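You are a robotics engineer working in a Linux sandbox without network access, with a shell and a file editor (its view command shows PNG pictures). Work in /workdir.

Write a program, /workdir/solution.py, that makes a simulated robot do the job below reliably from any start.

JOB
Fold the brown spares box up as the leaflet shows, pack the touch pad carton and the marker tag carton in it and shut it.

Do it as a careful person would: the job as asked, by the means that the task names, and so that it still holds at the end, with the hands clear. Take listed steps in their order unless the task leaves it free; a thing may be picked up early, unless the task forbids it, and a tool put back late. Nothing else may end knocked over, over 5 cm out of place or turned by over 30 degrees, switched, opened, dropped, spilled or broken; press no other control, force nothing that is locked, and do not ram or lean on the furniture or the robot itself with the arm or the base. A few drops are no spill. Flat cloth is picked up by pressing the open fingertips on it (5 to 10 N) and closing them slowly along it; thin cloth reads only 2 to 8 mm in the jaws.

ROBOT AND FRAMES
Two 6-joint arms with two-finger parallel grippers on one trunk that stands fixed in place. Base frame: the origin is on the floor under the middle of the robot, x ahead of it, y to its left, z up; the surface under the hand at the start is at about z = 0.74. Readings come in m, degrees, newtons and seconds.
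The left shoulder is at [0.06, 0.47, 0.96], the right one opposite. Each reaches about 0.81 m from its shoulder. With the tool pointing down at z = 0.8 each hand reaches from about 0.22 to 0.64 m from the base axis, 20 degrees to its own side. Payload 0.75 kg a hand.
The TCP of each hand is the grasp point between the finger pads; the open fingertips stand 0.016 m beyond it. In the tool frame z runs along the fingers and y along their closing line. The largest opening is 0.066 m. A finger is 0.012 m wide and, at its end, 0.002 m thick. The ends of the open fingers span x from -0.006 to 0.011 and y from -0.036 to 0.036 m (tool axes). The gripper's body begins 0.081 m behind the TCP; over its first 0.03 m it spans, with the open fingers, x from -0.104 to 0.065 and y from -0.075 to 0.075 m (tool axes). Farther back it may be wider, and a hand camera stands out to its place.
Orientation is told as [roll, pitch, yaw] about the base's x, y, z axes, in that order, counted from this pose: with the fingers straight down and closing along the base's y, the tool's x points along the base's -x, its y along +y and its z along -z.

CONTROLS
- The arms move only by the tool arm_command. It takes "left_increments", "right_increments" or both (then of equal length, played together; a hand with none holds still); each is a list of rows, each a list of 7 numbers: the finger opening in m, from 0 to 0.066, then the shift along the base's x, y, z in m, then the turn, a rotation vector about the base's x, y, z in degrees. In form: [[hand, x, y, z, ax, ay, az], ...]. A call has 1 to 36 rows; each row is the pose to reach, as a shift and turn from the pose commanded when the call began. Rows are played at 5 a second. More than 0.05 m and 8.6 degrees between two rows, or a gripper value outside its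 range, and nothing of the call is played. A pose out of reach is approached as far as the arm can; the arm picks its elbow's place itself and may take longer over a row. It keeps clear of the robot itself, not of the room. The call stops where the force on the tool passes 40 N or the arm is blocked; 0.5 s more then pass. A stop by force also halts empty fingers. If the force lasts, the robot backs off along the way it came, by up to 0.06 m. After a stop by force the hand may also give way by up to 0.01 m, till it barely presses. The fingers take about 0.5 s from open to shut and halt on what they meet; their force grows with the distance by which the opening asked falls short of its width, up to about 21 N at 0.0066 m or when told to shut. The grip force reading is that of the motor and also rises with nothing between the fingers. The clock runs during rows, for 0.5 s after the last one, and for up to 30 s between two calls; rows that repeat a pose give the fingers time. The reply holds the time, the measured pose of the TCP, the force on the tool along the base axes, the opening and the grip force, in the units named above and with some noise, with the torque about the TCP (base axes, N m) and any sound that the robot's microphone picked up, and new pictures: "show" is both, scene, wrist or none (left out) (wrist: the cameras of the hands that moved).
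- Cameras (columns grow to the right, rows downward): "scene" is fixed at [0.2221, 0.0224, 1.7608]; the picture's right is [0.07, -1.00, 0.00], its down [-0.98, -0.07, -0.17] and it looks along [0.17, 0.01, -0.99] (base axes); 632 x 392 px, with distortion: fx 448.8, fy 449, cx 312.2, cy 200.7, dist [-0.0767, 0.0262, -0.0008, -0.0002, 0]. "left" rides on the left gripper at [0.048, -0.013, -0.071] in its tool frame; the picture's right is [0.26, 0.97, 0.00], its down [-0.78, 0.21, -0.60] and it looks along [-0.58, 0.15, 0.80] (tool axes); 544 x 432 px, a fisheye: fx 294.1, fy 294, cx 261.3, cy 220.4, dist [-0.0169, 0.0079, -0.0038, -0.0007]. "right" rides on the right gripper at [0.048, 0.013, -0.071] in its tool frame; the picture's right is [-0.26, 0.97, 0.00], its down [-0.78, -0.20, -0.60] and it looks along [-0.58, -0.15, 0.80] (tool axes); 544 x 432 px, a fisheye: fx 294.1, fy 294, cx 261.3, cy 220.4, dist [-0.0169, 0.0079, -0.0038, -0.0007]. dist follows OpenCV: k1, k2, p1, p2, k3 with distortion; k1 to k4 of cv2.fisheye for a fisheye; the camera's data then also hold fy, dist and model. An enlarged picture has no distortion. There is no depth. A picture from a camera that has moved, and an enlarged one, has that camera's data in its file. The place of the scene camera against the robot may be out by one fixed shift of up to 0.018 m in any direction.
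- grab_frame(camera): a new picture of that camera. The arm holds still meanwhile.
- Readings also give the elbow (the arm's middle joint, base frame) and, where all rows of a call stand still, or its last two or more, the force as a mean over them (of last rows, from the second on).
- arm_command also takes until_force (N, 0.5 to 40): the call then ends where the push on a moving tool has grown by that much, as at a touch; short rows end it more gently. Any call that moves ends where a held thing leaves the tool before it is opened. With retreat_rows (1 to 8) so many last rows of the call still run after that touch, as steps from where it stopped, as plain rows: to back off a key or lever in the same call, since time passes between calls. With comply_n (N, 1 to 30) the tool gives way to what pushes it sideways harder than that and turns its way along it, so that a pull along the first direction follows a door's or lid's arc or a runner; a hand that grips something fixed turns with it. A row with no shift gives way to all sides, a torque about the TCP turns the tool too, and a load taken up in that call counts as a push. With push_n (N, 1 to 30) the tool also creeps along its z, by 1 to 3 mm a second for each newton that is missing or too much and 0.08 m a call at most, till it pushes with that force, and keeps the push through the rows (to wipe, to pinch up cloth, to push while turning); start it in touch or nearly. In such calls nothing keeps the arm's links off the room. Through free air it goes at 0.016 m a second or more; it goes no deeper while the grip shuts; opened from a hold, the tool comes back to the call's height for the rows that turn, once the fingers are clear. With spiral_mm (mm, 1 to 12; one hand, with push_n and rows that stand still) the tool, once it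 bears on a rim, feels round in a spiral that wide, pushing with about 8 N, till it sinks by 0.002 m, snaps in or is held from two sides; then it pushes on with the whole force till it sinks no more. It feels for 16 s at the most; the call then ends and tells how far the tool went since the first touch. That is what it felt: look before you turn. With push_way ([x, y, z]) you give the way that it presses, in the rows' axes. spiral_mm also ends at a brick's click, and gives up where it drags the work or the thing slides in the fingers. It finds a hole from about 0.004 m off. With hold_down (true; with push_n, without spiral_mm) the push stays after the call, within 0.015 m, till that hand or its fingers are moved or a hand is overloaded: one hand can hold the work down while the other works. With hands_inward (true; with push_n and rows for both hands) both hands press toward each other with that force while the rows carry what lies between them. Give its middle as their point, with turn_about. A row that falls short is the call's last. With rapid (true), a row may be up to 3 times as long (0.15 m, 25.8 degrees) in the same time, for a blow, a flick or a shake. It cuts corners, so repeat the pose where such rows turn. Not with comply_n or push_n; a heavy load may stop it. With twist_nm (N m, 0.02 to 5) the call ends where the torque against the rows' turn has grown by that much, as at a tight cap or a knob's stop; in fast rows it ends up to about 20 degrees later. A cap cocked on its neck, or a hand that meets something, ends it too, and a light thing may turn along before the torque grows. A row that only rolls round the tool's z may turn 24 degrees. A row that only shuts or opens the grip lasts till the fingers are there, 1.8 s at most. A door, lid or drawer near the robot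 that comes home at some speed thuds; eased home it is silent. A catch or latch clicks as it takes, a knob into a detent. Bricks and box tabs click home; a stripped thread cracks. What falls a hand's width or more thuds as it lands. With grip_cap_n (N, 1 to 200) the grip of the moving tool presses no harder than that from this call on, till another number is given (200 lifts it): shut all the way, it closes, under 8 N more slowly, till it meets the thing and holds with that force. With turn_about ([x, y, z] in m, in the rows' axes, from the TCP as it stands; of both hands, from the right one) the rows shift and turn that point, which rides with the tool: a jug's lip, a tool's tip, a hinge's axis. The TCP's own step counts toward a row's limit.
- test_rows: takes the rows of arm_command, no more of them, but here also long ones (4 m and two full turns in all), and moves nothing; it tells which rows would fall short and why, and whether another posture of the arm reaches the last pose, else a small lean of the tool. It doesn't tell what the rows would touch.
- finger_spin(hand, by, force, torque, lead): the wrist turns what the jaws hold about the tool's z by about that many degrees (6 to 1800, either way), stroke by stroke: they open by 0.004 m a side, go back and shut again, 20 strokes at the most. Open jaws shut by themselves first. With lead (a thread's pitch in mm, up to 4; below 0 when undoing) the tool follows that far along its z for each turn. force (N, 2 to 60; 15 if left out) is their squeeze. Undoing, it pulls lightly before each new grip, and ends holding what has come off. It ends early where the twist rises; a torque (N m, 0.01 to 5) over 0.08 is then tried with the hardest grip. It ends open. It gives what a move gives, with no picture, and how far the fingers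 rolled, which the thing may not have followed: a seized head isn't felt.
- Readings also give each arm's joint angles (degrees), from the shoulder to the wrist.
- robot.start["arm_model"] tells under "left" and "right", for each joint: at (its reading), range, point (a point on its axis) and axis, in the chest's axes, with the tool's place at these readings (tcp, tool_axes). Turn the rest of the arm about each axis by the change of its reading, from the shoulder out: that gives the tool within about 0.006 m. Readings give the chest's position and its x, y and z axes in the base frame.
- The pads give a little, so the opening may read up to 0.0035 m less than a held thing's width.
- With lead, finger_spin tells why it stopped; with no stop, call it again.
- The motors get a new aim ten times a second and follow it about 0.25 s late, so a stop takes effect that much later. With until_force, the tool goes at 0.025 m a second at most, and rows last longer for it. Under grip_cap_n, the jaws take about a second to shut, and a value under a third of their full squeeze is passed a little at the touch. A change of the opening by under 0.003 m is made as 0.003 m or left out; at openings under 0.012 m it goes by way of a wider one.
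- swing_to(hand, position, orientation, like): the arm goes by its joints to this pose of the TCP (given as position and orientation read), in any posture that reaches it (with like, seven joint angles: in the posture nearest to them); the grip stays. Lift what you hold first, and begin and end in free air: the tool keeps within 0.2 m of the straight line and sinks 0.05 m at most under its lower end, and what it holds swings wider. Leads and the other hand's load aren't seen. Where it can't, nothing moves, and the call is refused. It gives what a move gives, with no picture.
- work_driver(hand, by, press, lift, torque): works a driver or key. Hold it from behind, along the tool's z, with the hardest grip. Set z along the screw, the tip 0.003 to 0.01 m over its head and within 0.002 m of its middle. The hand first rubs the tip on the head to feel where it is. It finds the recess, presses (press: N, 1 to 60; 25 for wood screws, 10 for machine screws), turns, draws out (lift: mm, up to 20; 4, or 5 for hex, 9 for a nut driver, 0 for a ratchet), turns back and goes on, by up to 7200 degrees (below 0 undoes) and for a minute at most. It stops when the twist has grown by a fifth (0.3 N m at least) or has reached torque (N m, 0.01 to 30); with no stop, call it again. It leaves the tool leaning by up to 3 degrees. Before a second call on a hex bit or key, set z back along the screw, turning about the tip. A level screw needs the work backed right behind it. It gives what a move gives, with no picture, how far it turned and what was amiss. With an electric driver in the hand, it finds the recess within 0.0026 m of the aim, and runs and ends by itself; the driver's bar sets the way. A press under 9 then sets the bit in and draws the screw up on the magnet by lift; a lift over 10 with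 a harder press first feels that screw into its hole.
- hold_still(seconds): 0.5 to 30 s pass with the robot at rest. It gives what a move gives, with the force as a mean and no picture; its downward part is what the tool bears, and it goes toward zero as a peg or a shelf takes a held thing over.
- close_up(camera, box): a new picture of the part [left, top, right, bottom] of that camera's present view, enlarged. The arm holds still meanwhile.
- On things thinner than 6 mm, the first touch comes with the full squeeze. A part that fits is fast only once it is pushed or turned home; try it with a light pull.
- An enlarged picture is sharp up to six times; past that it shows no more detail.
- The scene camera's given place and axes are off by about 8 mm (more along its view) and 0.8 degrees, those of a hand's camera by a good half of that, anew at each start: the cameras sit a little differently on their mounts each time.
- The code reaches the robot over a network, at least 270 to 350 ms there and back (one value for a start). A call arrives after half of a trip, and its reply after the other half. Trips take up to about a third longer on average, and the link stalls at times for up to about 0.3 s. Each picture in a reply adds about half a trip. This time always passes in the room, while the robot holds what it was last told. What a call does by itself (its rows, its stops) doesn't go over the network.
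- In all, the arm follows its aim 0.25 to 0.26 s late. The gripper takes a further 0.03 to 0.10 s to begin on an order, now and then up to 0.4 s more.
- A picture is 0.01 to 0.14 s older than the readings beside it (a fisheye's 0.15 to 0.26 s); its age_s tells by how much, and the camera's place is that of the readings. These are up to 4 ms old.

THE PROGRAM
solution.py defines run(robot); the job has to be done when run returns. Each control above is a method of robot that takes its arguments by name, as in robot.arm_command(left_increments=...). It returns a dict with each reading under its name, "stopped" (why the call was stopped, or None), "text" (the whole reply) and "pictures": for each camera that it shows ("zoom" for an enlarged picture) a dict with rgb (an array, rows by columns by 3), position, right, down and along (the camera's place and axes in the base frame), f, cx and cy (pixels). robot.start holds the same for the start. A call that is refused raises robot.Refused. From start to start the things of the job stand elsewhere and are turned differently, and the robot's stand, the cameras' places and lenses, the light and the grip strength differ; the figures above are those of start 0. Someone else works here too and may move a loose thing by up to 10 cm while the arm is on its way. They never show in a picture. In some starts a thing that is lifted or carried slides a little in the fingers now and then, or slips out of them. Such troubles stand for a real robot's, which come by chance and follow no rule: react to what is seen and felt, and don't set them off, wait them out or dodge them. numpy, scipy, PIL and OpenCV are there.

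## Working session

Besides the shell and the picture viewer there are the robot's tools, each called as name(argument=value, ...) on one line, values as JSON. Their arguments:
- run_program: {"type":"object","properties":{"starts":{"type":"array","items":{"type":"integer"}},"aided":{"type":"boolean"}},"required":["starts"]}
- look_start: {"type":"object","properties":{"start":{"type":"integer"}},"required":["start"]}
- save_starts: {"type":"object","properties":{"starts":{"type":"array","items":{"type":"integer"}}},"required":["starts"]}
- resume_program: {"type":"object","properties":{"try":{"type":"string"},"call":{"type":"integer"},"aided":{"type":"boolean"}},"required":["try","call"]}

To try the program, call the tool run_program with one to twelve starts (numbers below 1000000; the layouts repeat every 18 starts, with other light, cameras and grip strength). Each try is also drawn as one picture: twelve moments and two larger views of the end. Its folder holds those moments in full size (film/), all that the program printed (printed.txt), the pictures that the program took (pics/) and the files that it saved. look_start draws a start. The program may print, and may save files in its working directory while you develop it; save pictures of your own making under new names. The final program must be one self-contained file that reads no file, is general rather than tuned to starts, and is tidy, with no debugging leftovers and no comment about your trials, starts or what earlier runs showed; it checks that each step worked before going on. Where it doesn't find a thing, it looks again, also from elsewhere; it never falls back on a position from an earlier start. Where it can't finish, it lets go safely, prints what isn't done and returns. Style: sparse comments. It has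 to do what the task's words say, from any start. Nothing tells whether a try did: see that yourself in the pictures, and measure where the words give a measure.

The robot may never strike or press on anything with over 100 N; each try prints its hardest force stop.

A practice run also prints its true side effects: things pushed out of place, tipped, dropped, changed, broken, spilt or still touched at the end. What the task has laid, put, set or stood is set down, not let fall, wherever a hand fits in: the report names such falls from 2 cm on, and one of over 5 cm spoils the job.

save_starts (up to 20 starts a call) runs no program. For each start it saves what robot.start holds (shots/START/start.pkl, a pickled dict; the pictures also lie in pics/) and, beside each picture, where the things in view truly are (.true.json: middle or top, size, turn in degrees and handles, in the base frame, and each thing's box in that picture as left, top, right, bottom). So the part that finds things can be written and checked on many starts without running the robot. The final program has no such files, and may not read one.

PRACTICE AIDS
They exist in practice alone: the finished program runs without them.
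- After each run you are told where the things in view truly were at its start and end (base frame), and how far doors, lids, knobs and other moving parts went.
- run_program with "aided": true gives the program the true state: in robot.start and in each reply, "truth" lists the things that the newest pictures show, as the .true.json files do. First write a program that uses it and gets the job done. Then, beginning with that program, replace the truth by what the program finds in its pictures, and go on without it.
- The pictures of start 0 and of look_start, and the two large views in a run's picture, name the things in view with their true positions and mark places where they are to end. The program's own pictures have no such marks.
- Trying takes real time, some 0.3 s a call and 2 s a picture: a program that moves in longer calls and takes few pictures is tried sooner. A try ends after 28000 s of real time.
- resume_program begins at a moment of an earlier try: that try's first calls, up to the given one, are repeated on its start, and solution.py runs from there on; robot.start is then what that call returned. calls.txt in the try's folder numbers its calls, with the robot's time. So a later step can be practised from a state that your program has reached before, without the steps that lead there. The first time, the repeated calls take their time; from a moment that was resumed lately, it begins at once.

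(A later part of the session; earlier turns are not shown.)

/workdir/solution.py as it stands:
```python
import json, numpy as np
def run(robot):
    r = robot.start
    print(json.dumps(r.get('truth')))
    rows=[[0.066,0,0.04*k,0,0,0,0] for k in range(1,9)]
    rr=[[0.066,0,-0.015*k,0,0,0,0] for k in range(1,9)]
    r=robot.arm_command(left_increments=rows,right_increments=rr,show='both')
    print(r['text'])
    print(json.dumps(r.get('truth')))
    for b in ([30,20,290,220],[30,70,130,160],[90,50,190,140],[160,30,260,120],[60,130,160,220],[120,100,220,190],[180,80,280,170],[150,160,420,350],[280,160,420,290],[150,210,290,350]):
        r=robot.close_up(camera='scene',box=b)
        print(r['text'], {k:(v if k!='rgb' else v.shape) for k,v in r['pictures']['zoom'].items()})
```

run_program(starts=[6], aided=true)

```text
start 6: the program ran to its end; ended at 7 s after 11 calls; force stops 0; side effects: none; picture: runs/002_start6/film.png
truly, at the start (base frame, m): brown spares box middle [0.402, 0.001, 0.741], turned -6.0 degrees; touch pad carton middle [0.426, -0.28, 0.749], turned 4.0 degrees; brown spares box inside top [0.402, 0.002, 0.743], turned -6.0 degrees; marker tag carton middle [0.544, -0.3, 0.749], turned 107.0 degrees; tennis ball middle [0.47, -0.424, 0.777], turned -85.0 degrees; brown spares box inner wall middle [0.384, -0.169, 0.741], turned to 0.0 degrees (shut 90.0, open 0.0); brown spares box left side middle [0.292, 0.012, 0.741], turned to 0.0 degrees (shut 90.0, open 0.0); small black dish middle [0.47, -0.424, 0.75], turned -85.0 degrees; brown spares box wall top middle [0.387, -0.142, 0.741], turned to -0.0 degrees (shut 90.0, open 0.0); brown spares box left back ear middle [0.304, 0.127, 0.741], turned to 0.0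 degrees (shut 90.0, open 0.0); brown spares box front wall middle [0.39, -0.115, 0.741], turned to -0.0 degrees (shut 90.0, open 0.0); brown spares box left front ear middle [0.28, -0.105, 0.741], turned to -0.0 degrees (shut 90.0, open 0.0); brown spares box right front ear middle [0.5, -0.128, 0.741], turned to -0.0 degrees (shut 90.0, open 0.0); brown spares box back wall middle [0.414, 0.116, 0.741], turned to -0.0 degrees (shut 90.0, open 0.0); brown spares box left lid wing middle [0.325, 0.239, 0.741], turned to 0.0 degrees (shut 90.0, open 0.0); brown spares box right side middle [0.512, -0.011, 0.741], turned to 0.0 degrees (shut 90.0, open 0.0)
truly, at the end (base frame, m): brown spares box middle [0.402, 0.001, 0.741], turned -6.0 degrees; touch pad carton middle [0.426, -0.28, 0.749], turned 4.0 degrees; brown spares box inside top [0.402, 0.002, 0.743], turned -6.0 degrees; marker tag carton middle [0.544, -0.3, 0.749], turned 107.0 degrees; tennis ball middle [0.47, -0.424, 0.777], turned -85.0 degrees; small black dish middle [0.47, -0.424, 0.75], turned -85.0 degrees; brown spares box left lid wing middle [0.325, 0.239, 0.741], turned to 0.0 degrees (shut 90.0, open 0.0); brown spares box lid flap middle [0.436, 0.331, 0.741], turned to 0.0 degrees (shut 90.0, open 0.0); brown spares box lid middle [0.425, 0.226, 0.741], turned to 0.0 degrees (shut 90.0, open 0.0); brown spares box inner wall middle [0.384, -0.169, 0.741], turned to 0.0 degrees (shut 90.0, open 0.0); brown spares box wall top middle [0.387, -0.142, 0.741], turned to -0.0 degrees (shut 90.0, open 0.0); brown spares box left back ear middle [0.304, 0.127, 0.741], turned to 0.0 degrees (shut 90.0, open 0.0); brown spares box front wall middle [0.39, -0.115, 0.741], turned to -0.0 degrees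 (shut 90.0, open 0.0); brown spares box right front ear middle [0.5, -0.128, 0.741], turned to -0.0 degrees (shut 90.0, open 0.0); brown spares box back wall middle [0.414, 0.116, 0.741], turned to -0.0 degrees (shut 90.0, open 0.0); brown spares box right lid wing middle [0.526, 0.218, 0.741], turned to 0.0 degrees (shut 90.0, open 0.0)
truly, parts that move: brown spares box inner wall turns from 90 (shut) to 0 (open) degrees: 0 at the start, 0 to 0 on the way, 0 at the end; brown spares box left side turns from 90 (shut) to 0 (open) degrees: 0 at the start, 0 to 0 on the way, 0 at the end; brown spares box wall top turns from 90 (shut) to 0 (open) degrees: -0 at the start, -0 to -0 on the way, -0 at the end; brown spares box left back ear turns from 90 (shut) to 0 (open) degrees: 0 at the start, 0 to 0 on the way, 0 at the end; brown spares box front wall turns from 90 (shut) to 0 (open) degrees: -0 at the start, -0 to -0 on the way, -0 at the end; brown spares box left front ear turns from 90 (shut) to 0 (open) degrees: -0 at the start, -0 to -0 on the way, -0 at the end; brown spares box right front ear turns from 90 (shut) to 0 (open) degrees: -0 at the start, -0 to -0 on the way, -0 at the end; brown spares box back wall turns from 90 (shut) to 0 (open) degrees: -0 at the start, -0 to -0 on the way, -0 at the end
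f': 1885.5, 'cx': 1306.6, 'cy': 560.6, 'age_s': 0.043, 'rgb': (389, 632, 3)}
4.18 times; it has an f, cx and cy of its own {'position': array([0.2055, 0.1316, 1.7291]), 'right': array([-0.4817, -0.8763,  0.    ]), 'down': array([-0.8305,  0.4565, -0.319 ]), 'along': array([ 0.2796, -0.1537, -0.9477]), 'f': 1892.5, 'cx': 1048.7, 'cy': 644.3, 'age_s': 0.042, 'rgb': (389, 632, 3)}
4.20 times; it has an f, cx and cy of its own {'position': array([0.2055, 0.1316, 1.7291]), 'right': array([-0.4817, -0.8763,  0.    ]), 'down': array([-0.8305,  0.4565, -0.319 ]), 'along': array([ 0.2796, -0.1537, -0.9477]), 'f': 1901.2, 'cx': 751.2, 'cy': 729.1, 'age_s': 0.05, 'rgb': (389, 632, 3)}
4.23 times; it has an f, cx and cy of its own {'position': array([0.2055, 0.1316, 1.7291]), 'right': array([-0.4817, -0.8763,  0.    ]), 'down': array([-0.8305,  0.4565, -0.319 ]), 'along': array([ 0.2796, -0.1537, -0.9477]), 'f': 1913.6, 'cx': 1186.0, 'cy': 305.3, 'age_s': 0.049, 'rgb': (389, 632, 3)}
4.25 times; it has an f, cx and cy of its own {'position': array([0.2055, 0.1316, 1.7291]), 'right': array([-0.4817, -0.8763,  0.    ]), 'down': array([-0.8305,  0.4565, -0.319 ]), 'along': array([ 0.2796, -0.1537, -0.9477]), 'f': 1926.1, 'cx': 928.3, 'cy': 434.9, 'age_s': 0.038, 'rgb': (389, 632, 3)}
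4.27 times; it has an f, cx and cy of its own {'position': array([0.2055, 0.1316, 1.7291]), 'right': array([-0.4817, -0.8763,  0.    ]), 'down': array([-0.8305,  0.4565, -0.319 ]), 'along': array([ 0.2796, -0.1537, -0.9477]), 'f': 1931.5, 'cx': 669.9, 'cy': 520.2, 'age_s': 0.036, 'rgb': (389, 632, 3)}
2.02 times; it has an f, cx and cy of its own {'position': array([0.2055, 0.1316, 1.7291]), 'right': array([-0.4817, -0.8763,  0.    ]), 'down': array([-0.8305,  0.4565, -0.319 ]), 'along': array([ 0.2796, -0.1537, -0.9477]), 'f': 913.0, 'cx': 372.2, 'cy': 82.7, 'age_s': 0.035, 'rgb': (389, 632, 3)}
2.98 times; it has an f, cx and cy of its own {'position': array([0.2055, 0.1316, 1.7291]), 'right': array([-0.4817, -0.8763,  0.    ]), 'down': array([-0.8305,  0.4565, -0.319 ]), 'along': array([ 0.2796, -0.1537, -0.9477]), 'f': 1347.1, 'cx': 202.3, 'cy': 121.5, 'age_s': 0.033, 'rgb': (389, 632, 3)}
2.73 times; it has an f, cx and cy of its own {'position': array([0.2055, 0.1316, 1.7291]), 'right': array([-0.4817, -0.8763,  0.    ]), 'down': array([-0.8305,  0.4565, -0.319 ]), 'along': array([ 0.2796, -0.1537, -0.9477]), 'f': 1235.5, 'cx': 571.6, 'cy': -25.6, 'age_s': 0.032, 'rgb': (389, 632, 3)}
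```

```bash
cd /workdir; ls runs/002_start6 runs/002_start6/pics; cat runs/002_start6/calls.txt; head -c 9000 runs/002_start6/printed.txt
```

```text
runs/002_start6:
calls.txt
film
film.png
pics
printed.txt
solution.py

runs/002_start6/pics:
000_left.json
000_left.png
000_right.json
000_right.png
000_scene.json
000_scene.png
001_left.json
001_left.png
001_right.json
001_right.png
001_scene.json
001_scene.png
002_zoom.json
002_zoom.png
003_zoom.json
003_zoom.png
004_zoom.json
004_zoom.png
005_zoom.json
005_zoom.png
006_zoom.json
006_zoom.png
007_zoom.json
007_zoom.png
008_zoom.json
008_zoom.png
009_zoom.json
009_zoom.png
010_zoom.json
010_zoom.png
011_zoom.json
011_zoom.png
1 2.3 s arm_command
2 3.0 s close_up
3 3.4 s close_up
4 3.9 s close_up
5 4.3 s close_up
6 4.7 s close_up
7 5.2 s close_up
8 5.6 s close_up
9 6.0 s close_up
10 6.5 s close_up
11 6.9 s close_up
[{"name": "brown spares box", "centre": [0.402, 0.001, 0.741], "size": [0.173, 0.183, 0.003], "yaw": -6.0, "tilt": 0, "foot_top_z": [0.74, 0.743]}, {"name": "touch pad carton", "centre": [0.426, -0.28, 0.749], "size": [0.052, 0.115, 0.019], "yaw": 4.0, "tilt": 0, "foot_top_z": [0.74, 0.759]}, {"name": "brown spares box inside", "top": [0.402, 0.002, 0.743], "size": [0.146, 0.146], "yaw": -6.0}, {"name": "marker tag carton", "centre": [0.544, -0.3, 0.749], "size": [0.05, 0.1, 0.018], "yaw": 107.0, "tilt": 0, "foot_top_z": [0.74, 0.758]}, {"name": "tennis ball", "centre": [0.47, -0.424, 0.777], "size": [0.066, 0.066, 0.066], "yaw": -85.0, "tilt": 0, "foot_top_z": [0.744, 0.81]}, {"name": "brown spares box inner wall", "centre": [0.384, -0.169, 0.741], "handles": [[0.383, -0.184, 0.741]], "moves": "turns", "axis": [-0.99, 0.1, 0.0], "pivot": [0.387, -0.145, 0.741], "now": 0.0, "shut_open": [90.0, 0.0]}, {"name": "brown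 spares box left side", "centre": [0.292, 0.012, 0.741], "moves": "turns", "axis": [0.1, 0.99, 0.0], "pivot": [0.316, 0.01, 0.741], "now": 0.0, "shut_open": [90.0, 0.0]}, {"name": "small black dish", "centre": [0.47, -0.424, 0.75], "size": [0.095, 0.095, 0.02], "yaw": -85.0, "tilt": 0, "foot_top_z": [0.74, 0.76]}, {"name": "brown spares box wall top", "centre": [0.387, -0.142, 0.741], "moves": "turns", "axis": [-0.99, 0.1, 0.0], "pivot": [0.388, -0.138, 0.741], "now": -0.0, "shut_open": [90.0, 0.0]}, {"name": "brown spares box left back ear", "centre": [0.304, 0.127, 0.741], "handles": [[0.316, 0.146, 0.741]], "moves": "turns", "axis": [0.99, -0.1, 0.0], "pivot": [0.3, 0.1, 0.741], "now": 0.0, "shut_open": [90.0, 0.0]}, {"name": "brown spares box front wall", "centre": [0.39, -0.115, 0.741], "moves": "turns", "axis": [-0.99, 0.1, 0.0], "pivot": [0.393, -0.091, 0.741], "now": -0.0, "shut_open": [90.0, 0.0]}, {"name": "brown spares box left front ear", "centre": [0.28, -0.105, 0.741], "handles": [[0.287, -0.128, 0.741]], "moves": "turns", "axis": [-0.99, 0.1, 0.0], "pivot": [0.282, -0.076, 0.741], "now": -0.0, "shut_open": [90.0, 0.0]}, {"name": "brown spares box right front ear", "centre": [0.5, -0.128, 0.741], "handles": [[0.493, -0.15, 0.741]], "moves": "turns", "axis": [-0.99, 0.1, 0.0], "pivot": [0.504, -0.099, 0.741], "now": -0.0, "shut_open": [90.0, 0.0]}, {"name": "brown spares box back wall", "centre": [0.414, 0.116, 0.741], "moves": "turns", "axis": [0.99, -0.1, 0.0], "pivot": [0.411, 0.092, 0.741], "now": -0.0, "shut_open": [90.0, 0.0]}, {"name": "brown spares box left lid wing", "centre": [0.325, 0.239, 0.741], "handles": [[0.313, 0.251, 0.741]], "moves": "turns", "axis": [0.1, 0.99, 0.0], "pivot": [0.344, 0.234, 0.741], "now": 0.0, "shut_open": [90.0, 0.0]}, {"name":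 "brown spares box right side", "centre": [0.512, -0.011, 0.741], "moves": "turns", "axis": [-0.1, -0.99, 0.0], "pivot": [0.488, -0.008, 0.741], "now": 0.0, "shut_open": [90.0, 0.0]}]
time: 2.3
left_position: [0.2906, 0.3525, 1.0462]
left_orientation: [0.2, 0.4, -0.2]
left_contact_force: [6.6, -3.8, 2.9]
left_moment: [-0.22, -0.23, 0.03]
left_opening: 0.066
left_grip_force: 0.1
left_joint angles: [26.9, -18.6, 0.0, 111.9, 0.0, 87.1, 26.7]
left_elbow: [0.0249, 0.488, 1.2629]
right_position: [0.3936, -0.4133, 1.0013]
right_orientation: [-0.1, 1.3, 0.1]
right_contact_force: [10.1, 2.6, 1.7]
right_moment: [-0.16, 0.23, -0.02]
right_opening: 0.066
right_grip_force: 0.0
right_joint angles: [9.6, -2.0, 0.0, 103.7, 0.1, 79.6, 9.5]
right_elbow: [0.1081, -0.4618, 1.262]
left joints allow a turn about the tool's z of: [200.0, -140.0]
right joints allow a turn about the tool's z of: [160.0, -180.0]
chest position: [0.0, 0.0001, 0.9599]
chest axes: [[1.0, 0.0, 0.0], [0.0, 1.0, 0.0], [0.0, 0.0, 1.0]]
[{"name": "brown spares box", "centre": [0.402, 0.001, 0.741], "size": [0.173, 0.183, 0.003], "yaw": -6.0, "tilt": 0, "foot_top_z": [0.74, 0.743]}, {"name": "touch pad carton", "centre": [0.426, -0.28, 0.749], "size": [0.052, 0.115, 0.019], "yaw": 4.0, "tilt": 0, "foot_top_z": [0.74, 0.759]}, {"name": "brown spares box inside", "top": [0.402, 0.002, 0.743], "size": [0.146, 0.146], "yaw": -6.0}, {"name": "marker tag carton", "centre": [0.544, -0.3, 0.749], "size": [0.05, 0.1, 0.018], "yaw": 107.0, "tilt": 0, "foot_top_z": [0.74, 0.758]}, {"name": "tennis ball", "centre": [0.47, -0.424, 0.777], "size": [0.066, 0.066, 0.066], "yaw": -85.0, "tilt": 0, "foot_top_z": [0.744, 0.81]}, {"name": "small black dish", "centre": [0.47, -0.424, 0.75], "size": [0.095, 0.095, 0.02], "yaw": -85.0, "tilt":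 0, "foot_top_z": [0.74, 0.76]}, {"name": "brown spares box left lid wing", "centre": [0.325, 0.239, 0.741], "handles": [[0.313, 0.251, 0.741]], "moves": "turns", "axis": [0.1, 0.99, 0.0], "pivot": [0.344, 0.234, 0.741], "now": 0.0, "shut_open": [90.0, 0.0]}, {"name": "brown spares box lid flap", "centre": [0.436, 0.331, 0.741], "handles": [[0.437, 0.343, 0.741]], "moves": "turns", "axis": [0.99, -0.1, 0.0], "pivot": [0.434, 0.312, 0.741], "now": 0.0, "shut_open": [90.0, 0.0]}, {"name": "brown spares box lid", "centre": [0.425, 0.226, 0.741], "moves": "turns", "axis": [0.99, -0.1, 0.0], "pivot": [0.416, 0.139, 0.741], "now": 0.0, "shut_open": [90.0, 0.0]}, {"name": "brown spares box inner wall", "centre": [0.384, -0.169, 0.741], "handles": [[0.383, -0.184, 0.741]], "moves": "turns", "axis": [-0.99, 0.1, 0.0], "pivot": [0.387, -0.145, 0.741], "now": 0.0, "shut_open": [90.0, 0.0]}, {"name": "brown spares box wall top", "centre": [0.387, -0.142, 0.741], "moves": "turns", "axis": [-0.99, 0.1, 0.0], "pivot": [0.388, -0.138, 0.741], "now": -0.0, "shut_open": [90.0, 0.0]}, {"name": "brown spares box left back ear", "centre": [0.304, 0.127, 0.741], "handles": [[0.316, 0.146, 0.741]], "moves": "turns", "axis": [0.99, -0.1, 0.0], "pivot": [0.3, 0.1, 0.741], "now": 0.0, "shut_open": [90.0, 0.0]}, {"name": "brown spares box front wall", "centre": [0.39, -0.115, 0.741], "moves": "turns", "axis": [-0.99, 0.1, 0.0], "pivot": [0.393, -0.091, 0.741], "now": -0.0, "shut_open": [90.0, 0.0]}, {"name": "brown spares box right front ear", "centre": [0.5, -0.128, 0.741], "handles": [[0.493, -0.15, 0.741]], "moves": "turns", "axis": [-0.99, 0.1, 0.0], "pivot": [0.504, -0.099, 0.741], "now": -0.0, "shut_open": [90.0, 0.0]}, {"name": "brown spares box back wall", "centre": [0.414, 0.116, 0.741],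 "moves": "turns", "axis": [0.99, -0.1, 0.0], "pivot": [0.411, 0.092, 0.741], "now": -0.0, "shut_open": [90.0, 0.0]}, {"name": "brown spares box right lid wing", "centre": [0.526, 0.218, 0.741], "handles": [[0.54, 0.228, 0.741]], "moves": "turns", "axis": [-0.1, -0.99, 0.0], "pivot": [0.507, 0.217, 0.741], "now": 0.0, "shut_open": [90.0, 0.0]}]
1.88 times; it has an f, cx and cy of its own {'position': array([0.2055, 0.1316, 1.7291]), 'right': array([-0.4817, -0.8763,  0.    ]), 'down': array([-0.8305,  0.4565, -0.319 ]), 'along': array([ 0.2796, -0.1537, -0.9477]), 'f': 851.8, 'cx': 611.9, 'cy': 351.7, 'age_s': 0.045, 'rgb': (389, 632, 3)}
4.17 times; it has an f, cx and cy of its own {'position': array([0.2055, 0.1316, 1.7291]), 'right': array([-0.4817, -0.8763,  0.    ]), 'down': array([-0.8305,  0.4565, -0.319 ]), 'along': array([ 0.2796, -0.1537, -0.9477]), 'f': 1885.5, 'cx': 1306.6, 'cy': 560.6, 'age_s': 0.043, 'rgb': (389, 632, 3)}
4.18 times; it has an f, cx and cy of its own {'position': array([0.2055, 0.1316, 1.7291]), 'right': array([-0.4817, -0.8763,  0.    ]), 'down': array([-0.8305,  0.4565, -0.319 ]), 'along': array([ 0.2796, -0.1537, -0.9477]), 'f': 1892.5, 'cx': 1048.7, 'cy': 644.3, 'age_s': 0.042, 'rgb': (389, 632, 3)}
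4.20 times; it has an f, cx and cy of its own {'position': array([0.2055, 0.1316, 1.7291]), 'right': array([-0.4817, -0.8763,  0.    ]), 'down': array([-0.8305,  0.4565, -0.319 ]), 'along': array([ 0.2796, -0.1537, -0.9477]), 'f': 1901.2, 'cx': 751.2, 'cy': 729.1, 'age_s': 0.05, 'rgb': (389, 632, 3)}
4.23 times; it has an f, cx and cy of its own {'position': array([0.2055, 0.1316, 1.7291]), 'right': array([-0.4817, -0.8763,  0.    ]), 'down': array([-0.8305,  0.4565, -0.319 ]), 'along': array([ 0.2796, -0.1537, -0.9477]), 'f': 1913.6, 'cx': 1186.0, 'cy': 305.3, 'age_s': 0.049, 'rgb': (389, 632, 3)}
4.25 times; it has an f, cx and cy of its own {'position': array([0.2055, 0.1316, 1.7291]), 'right': array([-0.4817, -0.8763,  0.    ]), 'down': array([-0.8305,  0.4565, -0.319 ]), 'along': array([ 0.2796, -0.1537, -0.9477]), 'f': 1926.1, 'cx': 928.3, 'cy': 434.9, 'age_s': 0.038, 'rgb': (389, 632, 3)}
4.27 times; it has an f, cx and cy of its own {'position': array([0.2055, 0.1316, 1.7291]), 'right': array([-0.4817, -0.8763,  0.    ]), 'down': array([-0.8305,  0.4565, -0.319 ]), 'along': array([ 0.2796, -0.1537, -0.9477]), 'f': 1931.5, 'cx': 669.9, 'cy': 520.2, 'age_s': 0.036, 'rgb': (389, 632, 3)}
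2.02 times; it has an f, cx and cy of its own {'position': array([0.2055, 0.1316, 1.7291]), 'right': array([-0.4817, -0.8763,  0.    ]), 'down': array([-0.8305,  0.4565, -0.319 ]), 'along': arra
```

```bash
cd /workdir; cat > mont.py <<'EOF'
import sys,cv2,numpy as np
def mont(files,out,cols=2,scale=1.0,label=True):
    ims=[cv2.imread(f) if isinstance(f,str) else f for f in files]
    if label:
        for f,im in zip(files,ims):
            if isinstance(f,str): cv2.putText(im,f.split('/')[-1][:-4],(4,16),0,0.55,(0,255,255),2)
    h=max(i.shape[0] for i in ims); w=max(i.shape[1] for i in ims)
    rows=(len(ims)+cols-1)//cols
    M=np.zeros((rows*h,cols*w,3),np.uint8)
    for k,i in enumerate(ims):
        M[k//cols*h:k//cols*h+i.shape[0],k%cols*w:k%cols*w+i.shape[1]]=i
    if scale!=1: M=cv2.resize(M,None,fx=scale,fy=scale,interpolation=cv2.INTER_AREA if scale<1 else cv2.INTER_CUBIC)
    cv2.imwrite(out,M)
if __name__=='__main__':
    mont(sys.argv[4:],sys.argv[1],int(sys.argv[2]),float(sys.argv[3]))
EOF
p=runs/002_start6/pics; python3 mont.py v/a.png 2 1.3 $p/00[3-8]_zoom.png;  python3 mont.py v/b.png 2 1.3 $p/002_zoom.png $p/009_zoom.png $p/01[01]_zoom.png
```

```text
(no output)
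```

View /workdir/v/a.png

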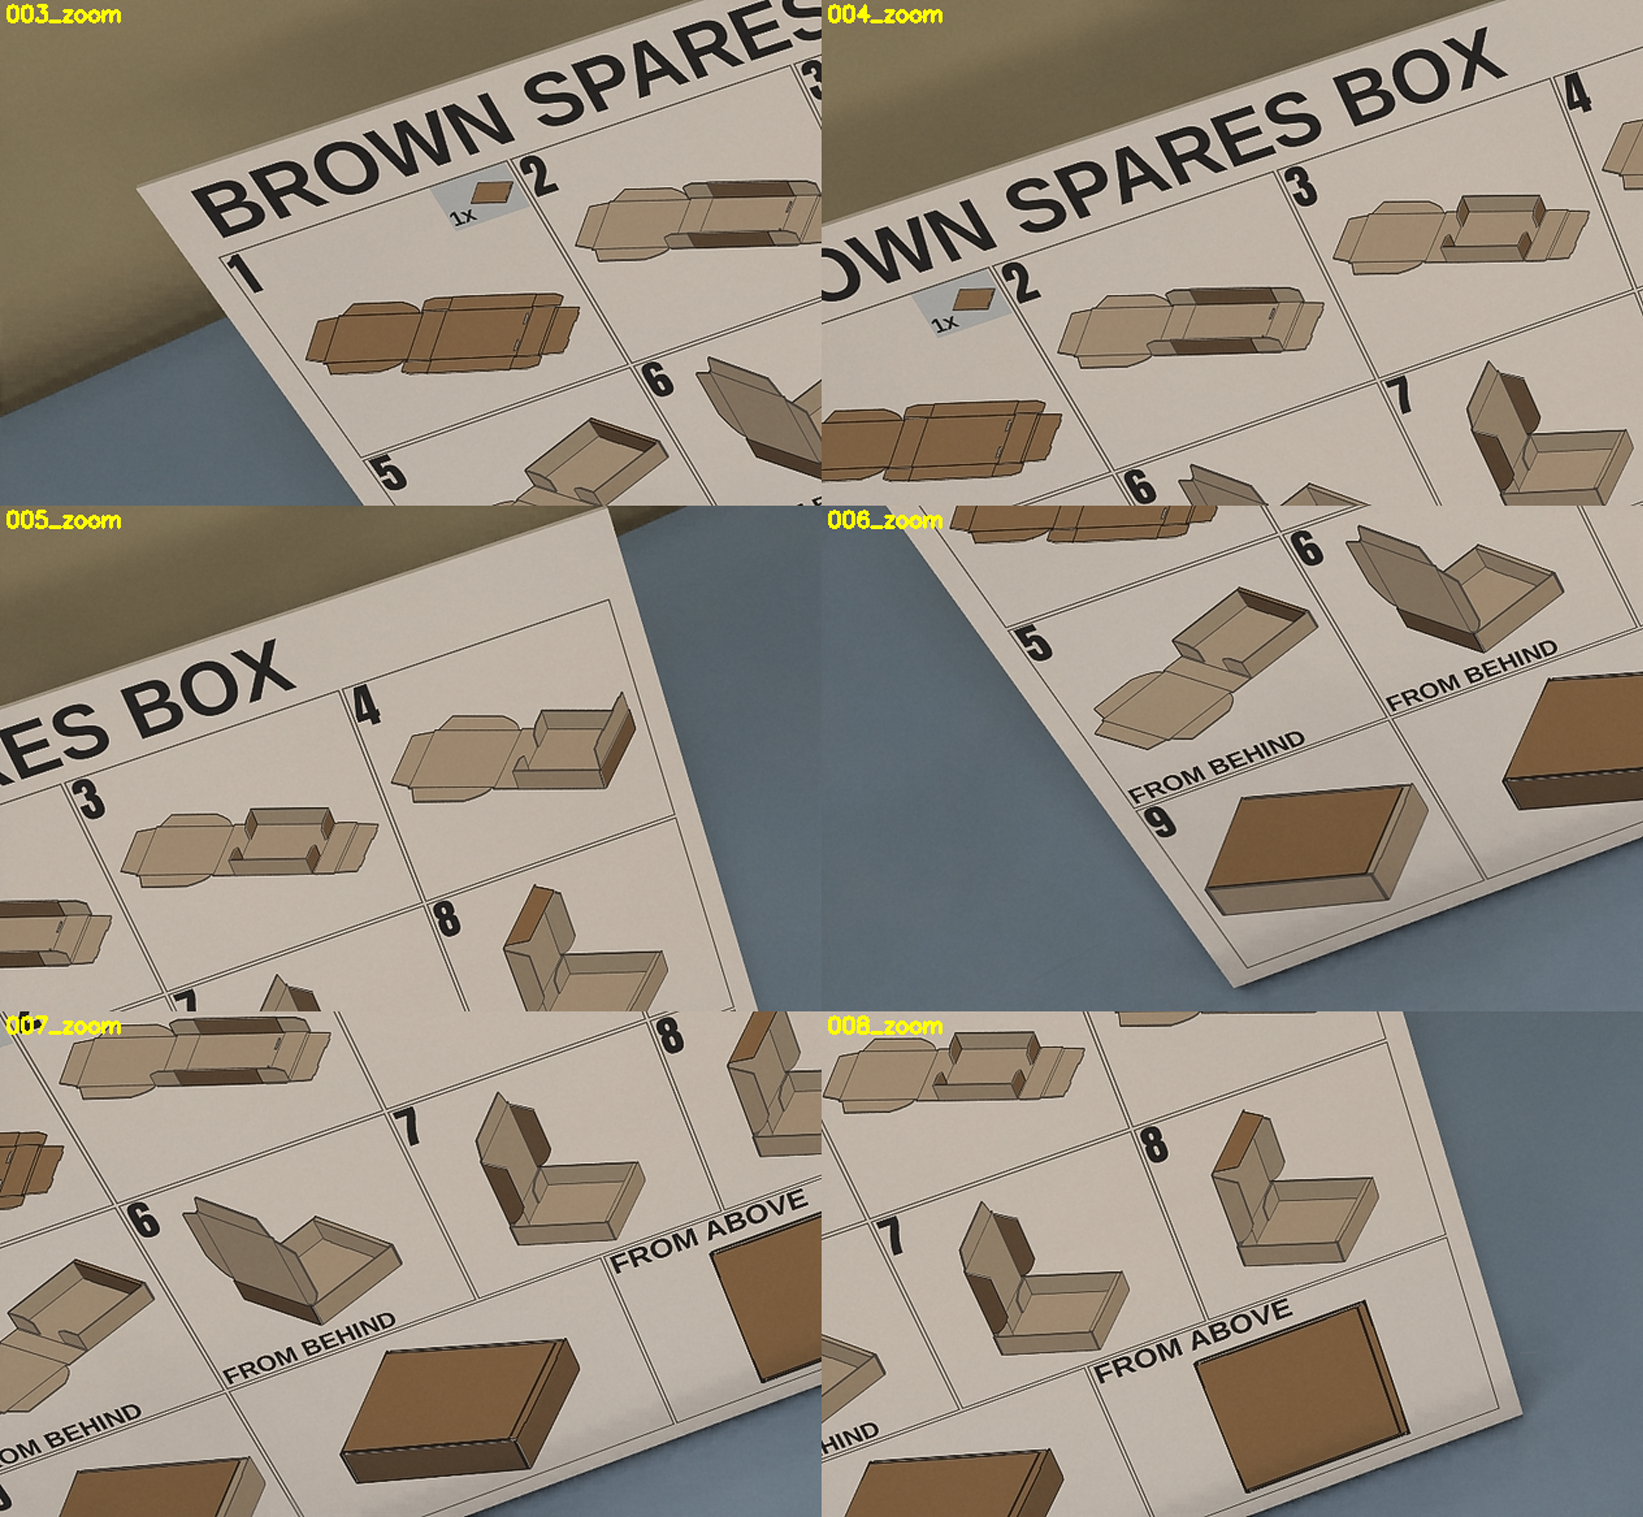

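View /workdir/v/b.png

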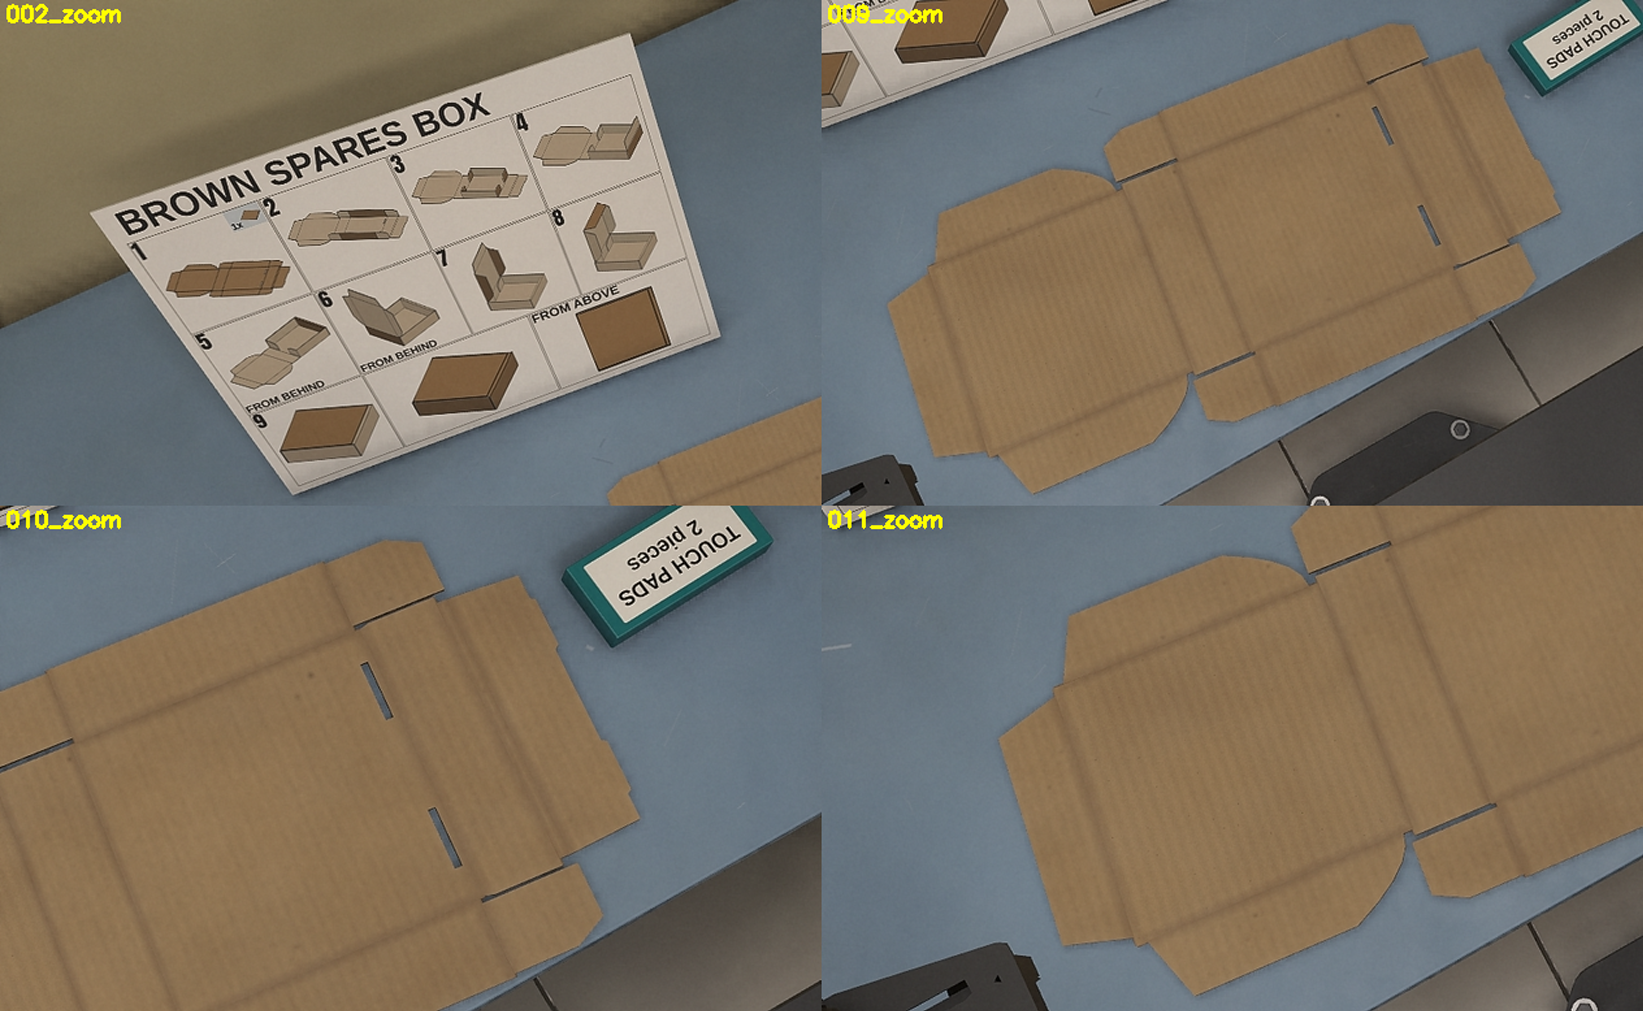

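```bash
cd /workdir; python3 -m pip list 2>/dev/null | head -40; which gcc g++ cc; python3 --version
cat > lib0.py <<'EOF'
import json, numpy as np
from scipy.spatial.transform import Rotation as Rot
R0=np.diag([-1.,1,-1])
def rpy2R(o): return Rot.from_euler('xyz',o,degrees=True).as_matrix()@R0
def R2rpy(R): return Rot.from_matrix(R@R0).as_euler('xyz',degrees=True)
def rv(v): return Rot.from_rotvec(np.asarray(v,float),degrees=True).as_matrix()
def logR(R): return Rot.from_matrix(R).as_rotvec(degrees=True)
A=lambda *v: np.array(v,float)
np.set_printoptions(precision=4,suppress=True,linewidth=200)
class Rig:
    def __init__(s,robot):
        s.robot=robot; s.r=robot.start
        s.cmd={h:[A(*s.r[h+'_position']),rpy2R(s.r[h+'_orientation']),s.r[h+'_opening']] for h in('left','right')}
    def pos(s,h): return A(*s.r[h+'_position'])
    def rot(s,h): return rpy2R(s.r[h+'_orientation'])
    def swing(s,h,p,R):
        s.r=s.robot.swing_to(hand=h,position=list(map(float,p)),orientation=list(map(float,R2rpy(R))))
        s.cmd[h][:2]=[np.array(p,float),R]
    def go(s,step=0.02,astep=7,**kw):
        way={h:kw.pop(h) for h in('left','right') if h in kw}
        n=max(len(w) for w in way.values())
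        cur={h:list(s.cmd[h]) for h in way}; seq={h:[] for h in way}
        for i in range(n):
            tg={}
            for h,w in way.items():
                t=w[min(i,len(w)-1)]; t=list(t)+[None]*(3-len(t))
                tg[h]=[c if v is None else v for v,c in zip(t,cur[h])]
            m=max(1,max(int(np.ceil(max(np.linalg.norm(tg[h][0]-cur[h][0])/step,np.linalg.norm(logR(tg[h][1]@cur[h][1].T))/astep))) for h in way))
            for h in way:
                for k in range(1,m+1):
                    f=k/m
                    seq[h].append([cur[h][0]+(tg[h][0]-cur[h][0])*f,rv(logR(tg[h][1]@cur[h][1].T)*f)@cur[h][1],tg[h][2]])
            cur=tg
        N=len(seq[h])
        show=kw.pop('show',None)
        for a in range(0,N,36):
            args=dict(kw)
            for h in way:
                c=s.cmd[h]
                args[h+'_increments']=[[float(q[2]),*map(float,q[0]-c[0]),*map(float,logR(q[1]@c[1].T))] for q in seq[h][a:a+36]]
                s.cmd[h]=list(seq[h][a:a+36][-1])
            if show and a+36>=N: args['show']=show
            s.r=s.robot.arm_command(**args)
            if s.r['stopped']:
                print('STOPPED',s.r['stopped']); break
        return s.r
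    def rep(s,tag=''):
        for h in('left','right'):
            print(tag,'t=%.1f'%s.r['time'],h,'p',s.pos(h),'err mm',np.round((s.pos(h)-s.cmd[h][0])*1e3,1),'deg',np.round(logR(s.rot(h)@s.cmd[h][1].T),1),'F',s.r[h+'_contact_force'],'o',s.r[h+'_opening'],s.r[h+'_grip_force'])
def frame(z,y):
    z=np.array(z,float); z/=np.linalg.norm(z); y=np.array(y,float); y-=z*(y@z); y/=np.linalg.norm(y)
    return np.column_stack([np.cross(y,z),y,z])
EOF
cat > e1.py <<'EOF'
def run(robot):
    g=Rig(robot)
    r=g.swing('left',A(0.36,0.22,0.95),frame([0,-1,0],[-1,0,0])) if 0 else None
    g.swing('left',A(0.36,0.15,0.95),frame([0,-1,0],[1,0,0])); print(g.r['text']); g.rep()
    def zoom(p,w=60):
        c=robot.start['pictures']['scene']; d=p-c['position']
        u=c['cx']+c['f']*(d@c['right'])/(d@c['along']); v=c['cy']+c['f']*(d@c['down'])/(d@c['along'])
        robot.close_up(camera='scene',box=[int(u-w*1.6),int(v-w),int(u+w*1.6),int(v+w)])
    zoom(A(0.36,0.21,0.95))
    g.go(left=[(None,None,0.0)]*3); g.rep()
    zoom(A(0.36,0.19,0.95),35)
    g.go(left=[(None,frame([0,-1,0],[0,0,1]),0.066)]); g.rep()
    zoom(A(0.36,0.21,0.95))
    zoom(A(0.36,0.19,0.95),35)
    g.go(left=[(None,frame([0,-1,0],[0,0,-1]),0.066)]); g.rep()
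    zoom(A(0.36,0.21,0.95))
    g.go(left=[(None,frame([0,-1,0],[1,0,0]),0.066)]); g.rep()
    zoom(A(0.36,0.19,0.95),35)
    g.go(left=[(None,None,0.0)]*3,show='wrist'); g.rep()
    print(robot.test_rows(left_increments=[[0.066,0.5,-0.3,0,0,0,0]])['text'])
EOF
cat lib0.py e1.py > solution.py
```

```text
Python 3.13.15which: no gcc in (/usr/local/sbin:/usr/local/bin:/usr/sbin:/usr/bin:/sbin:/bin)
which: no g++ in (/usr/local/sbin:/usr/local/bin:/usr/sbin:/usr/bin:/sbin:/bin)
which: no cc in (/usr/local/sbin:/usr/local/bin:/usr/sbin:/usr/bin:/sbin:/bin)
```

run_program(starts=[6])

```text
start 6: the program ran to its end; ended at 24 s after 13 calls; force stops 0; side effects: none; picture: runs/003_start6/film.png
truly, at the start (base frame, m): brown spares box middle [0.402, 0.001, 0.741], turned -6.0 degrees; touch pad carton middle [0.426, -0.28, 0.749], turned 4.0 degrees; brown spares box inside top [0.402, 0.002, 0.743], turned -6.0 degrees; marker tag carton middle [0.544, -0.3, 0.749], turned 107.0 degrees; tennis ball middle [0.47, -0.424, 0.777], turned -85.0 degrees; brown spares box inner wall middle [0.384, -0.169, 0.741], turned to 0.0 degrees (shut 90.0, open 0.0); brown spares box left side middle [0.292, 0.012, 0.741], turned to 0.0 degrees (shut 90.0, open 0.0); small black dish middle [0.47, -0.424, 0.75], turned -85.0 degrees; brown spares box wall top middle [0.387, -0.142, 0.741], turned to -0.0 degrees (shut 90.0, open 0.0); brown spares box left back ear middle [0.304, 0.127, 0.741], turned to 0.0 degrees (shut 90.0, open 0.0); brown spares box front wall middle [0.39, -0.115, 0.741], turned to -0.0 degrees (shut 90.0, open 0.0); brown spares box left front ear middle [0.28, -0.105, 0.741], turned to -0.0 degrees (shut 90.0, open 0.0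); brown spares box right front ear middle [0.5, -0.128, 0.741], turned to -0.0 degrees (shut 90.0, open 0.0); brown spares box back wall middle [0.414, 0.116, 0.741], turned to -0.0 degrees (shut 90.0, open 0.0); brown spares box left lid wing middle [0.325, 0.239, 0.741], turned to 0.0 degrees (shut 90.0, open 0.0); brown spares box right side middle [0.512, -0.011, 0.741], turned to 0.0 degrees (shut 90.0, open 0.0)
truly, at the end (base frame, m): brown spares box middle [0.402, 0.001, 0.741], turned -6.0 degrees; touch pad carton middle [0.426, -0.28, 0.749], turned 4.0 degrees; brown spares box inside top [0.402, 0.002, 0.743], turned -6.0 degrees; marker tag carton middle [0.544, -0.3, 0.749], turned 107.0 degrees; brown spares box left back ear middle [0.304, 0.127, 0.741], turned to 0.0 degrees (shut 90.0, open 0.0); brown spares box back wall middle [0.414, 0.116, 0.741], turned to -0.0 degrees (shut 90.0, open 0.0); brown spares box left lid wing middle [0.325, 0.239, 0.741], turned to 0.0 degrees (shut 90.0, open 0.0); brown spares box lid middle [0.425, 0.226, 0.741], turned to 0.0 degrees (shut 90.0, open 0.0); brown spares box left side middle [0.292, 0.012, 0.741], turned to 0.0 degrees (shut 90.0, open 0.0); tennis ball middle [0.47, -0.424, 0.777], turned -85.0 degrees; brown spares box right back ear middle [0.524, 0.104, 0.741], turned to 0.0 degrees (shut 90.0, open 0.0); brown spares box right lid wing middle [0.526, 0.218, 0.741], turned to 0.0 degrees (shut 90.0, open 0.0); brown spares box lid flap middle [0.436, 0.331, 0.741], turned to 0.0 degrees (shut 90.0, open 0.0); brown spares box inner wall middle [0.384, -0.169, 0.741], turned to 0.0 degrees (shut 90.0, open 0.0); small black dish middle [0.47, -0.424, 0.75], turned -85.0 degrees; brown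 spares box right side middle [0.512, -0.011, 0.741], turned to 0.0 degrees (shut 90.0, open 0.0)
truly, parts that move: brown spares box inner wall turns from 90 (shut) to 0 (open) degrees: 0 at the start, 0 to 0 on the way, 0 at the end; brown spares box left side turns from 90 (shut) to 0 (open) degrees: 0 at the start, 0 to 0 on the way, 0 at the end; brown spares box wall top turns from 90 (shut) to 0 (open) degrees: -0 at the start, -0 to -0 on the way, -0 at the end; brown spares box left back ear turns from 90 (shut) to 0 (open) degrees: 0 at the start, 0 to 0 on the way, 0 at the end; brown spares box front wall turns from 90 (shut) to 0 (open) degrees: -0 at the start, -0 to -0 on the way, -0 at the end; brown spares box left front ear turns from 90 (shut) to 0 (open) degrees: -0 at the start, -0 to -0 on the way, -0 at the end; brown spares box right front ear turns from 90 (shut) to 0 (open) degrees: -0 at the start, -0 to -0 on the way, -0 at the end; brown spares box back wall turns from 90 (shut) to 0 (open) degrees: -0 at the start, -0 to -0 on the way, -0 at the end
solution.py:56: UserWarning: Gimbal lock detected. Setting third angle to zero since it is not possible to uniquely determine all angles.
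  g.swing('left',A(0.36,0.15,0.95),frame([0,-1,0],[1,0,0])); print(g.r['text']); g.rep()
time: 4.4
left_position: [0.3596, 0.1489, 0.939]
left_orientation: [-52.2, -88.3, -37.9]
left_contact_force: [7.0, -4.3, -6.9]
left_moment: [0.22, 0.02, 0.24]
left_opening: 0.066
left_grip_force: 0.1
left_joint angles: [22.0, 25.1, 0.0, 126.5, -71.1, -78.8, 28.1]
left_elbow: [0.2279, 0.402, 1.2059]
right_position: [0.3923, -0.2948, 1.0045]
right_orientation: [-0.4, 0.7, 0.1]
right_contact_force: [1.3, 1.5, 0.8]
right_moment: [-0.14, 0.14, -0.01]
right_opening: 0.066
right_grip_force: 0.0
right_joint angles: [27.8, 4.5, 0.0, 95.1, 0.0, 81.2, 27.6]
right_elbow: [0.1329, -0.431, 1.2539]
chest position: [0.0, 0.0001, 0.9599]
chest axes: [[1.0, 0.0, 0.0], [0.0, 1.0, 0.0], [0.0, 0.0, 1.0]]
 t=4.4 left p [0.3596 0.1489 0.939 ] err mm [ -0.4  -1.1 -11. ] deg [ 1.   1.3 -0.1] F [7.0, -4.3, -6.9] o 0.066 0.1
 t=4.4 right p [ 0.3923 -0.2948  1.0045] err mm [ 0.1  0.1 -0.2] deg [0. 0. 0.] F [1.3, 1.5, 0.8] o 0.066 0.0
 t=6.6 left p [0.3589 0.1493 0.9396] err mm [ -1.1  -0.7 -10.4] deg [ 0.8  1.4 -0.3] F [5.4, -2.1, -5.5] o 0.0 19.2
 t=6.6 right p [ 0.3922 -0.2949  1.0044] err mm [ 0.   0.  -0.3] deg [0. 0. 0.] F [2.4, 1.0, 1.8] o 0.066 0.1
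 t=10.4 left p [0.3591 0.1497 0.9416] err mm [-0.9 -0.3 -8.4] deg [ 0.5  1.4 -0.1] F [2.4, -0.8, -4.1] o 0.0659 0.2
 t=10.4 right p [ 0.3922 -0.2949  1.0043] err mm [ 0.   0.  -0.4] deg [ 0.1  0.  -0. ] F [2.0, 0.7, 0.7] o 0.066 0.0
 t=17.3 left p [0.3588 0.1503 0.9413] err mm [-1.2  0.3 -8.7] deg [ 0.8  1.  -0. ] F [6.7, -2.8, -7.3] o 0.0659 0.1
 t=17.3 right p [ 0.3922 -0.295   1.0042] err mm [ 0.  -0.1 -0.5] deg [ 0.1  0.  -0. ] F [0.8, 1.4, 0.6] o 0.066 0.0
 t=21.1 left p [0.3578 0.1502 0.9412] err mm [-2.2  0.2 -8.8] deg [ 0.8  1.6 -0.3] F [-0.3, -0.8, -3.6] o 0.0659 0.1
 t=21.1 right p [ 0.3922 -0.2951  1.0042] err mm [ 0.  -0.2 -0.5] deg [ 0.1  0.  -0. ] F [0.8, 0.5, -0.7] o 0.066 0.1
 t=23.3 left p [0.3579 0.1502 0.9414] err mm [-2.1  0.2 -8.6] deg [ 0.7  1.  -0.4] F [1.7, -1.3, -2.9] o 0.0 22.0
 t=23.3 right p [ 0.3922 -0.2951  1.0042] err mm [ 0.  -0.2 -0.5] deg [ 0.1  0.  -0. ] F [1.0, 0.6, 0.6] o 0.066 0.1
left hand would fall short: row 1 (row 1: joint 2 at its end (1 is at the shoulder); short by 0.311 m and 0.0 degrees; no clear posture reaches the last pose from here)
```

```bash
cd /workdir; p=runs/003_start6/pics; ls $p | grep png; python3 mont.py v/a.png 2 1.2 $p/*_zoom.png $p/*_left.png
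```

```text
000_left.png
000_right.png
000_scene.png
002_zoom.png
005_zoom.png
007_zoom.png
008_zoom.png
011_zoom.png
013_zoom.png
014_left.png
```

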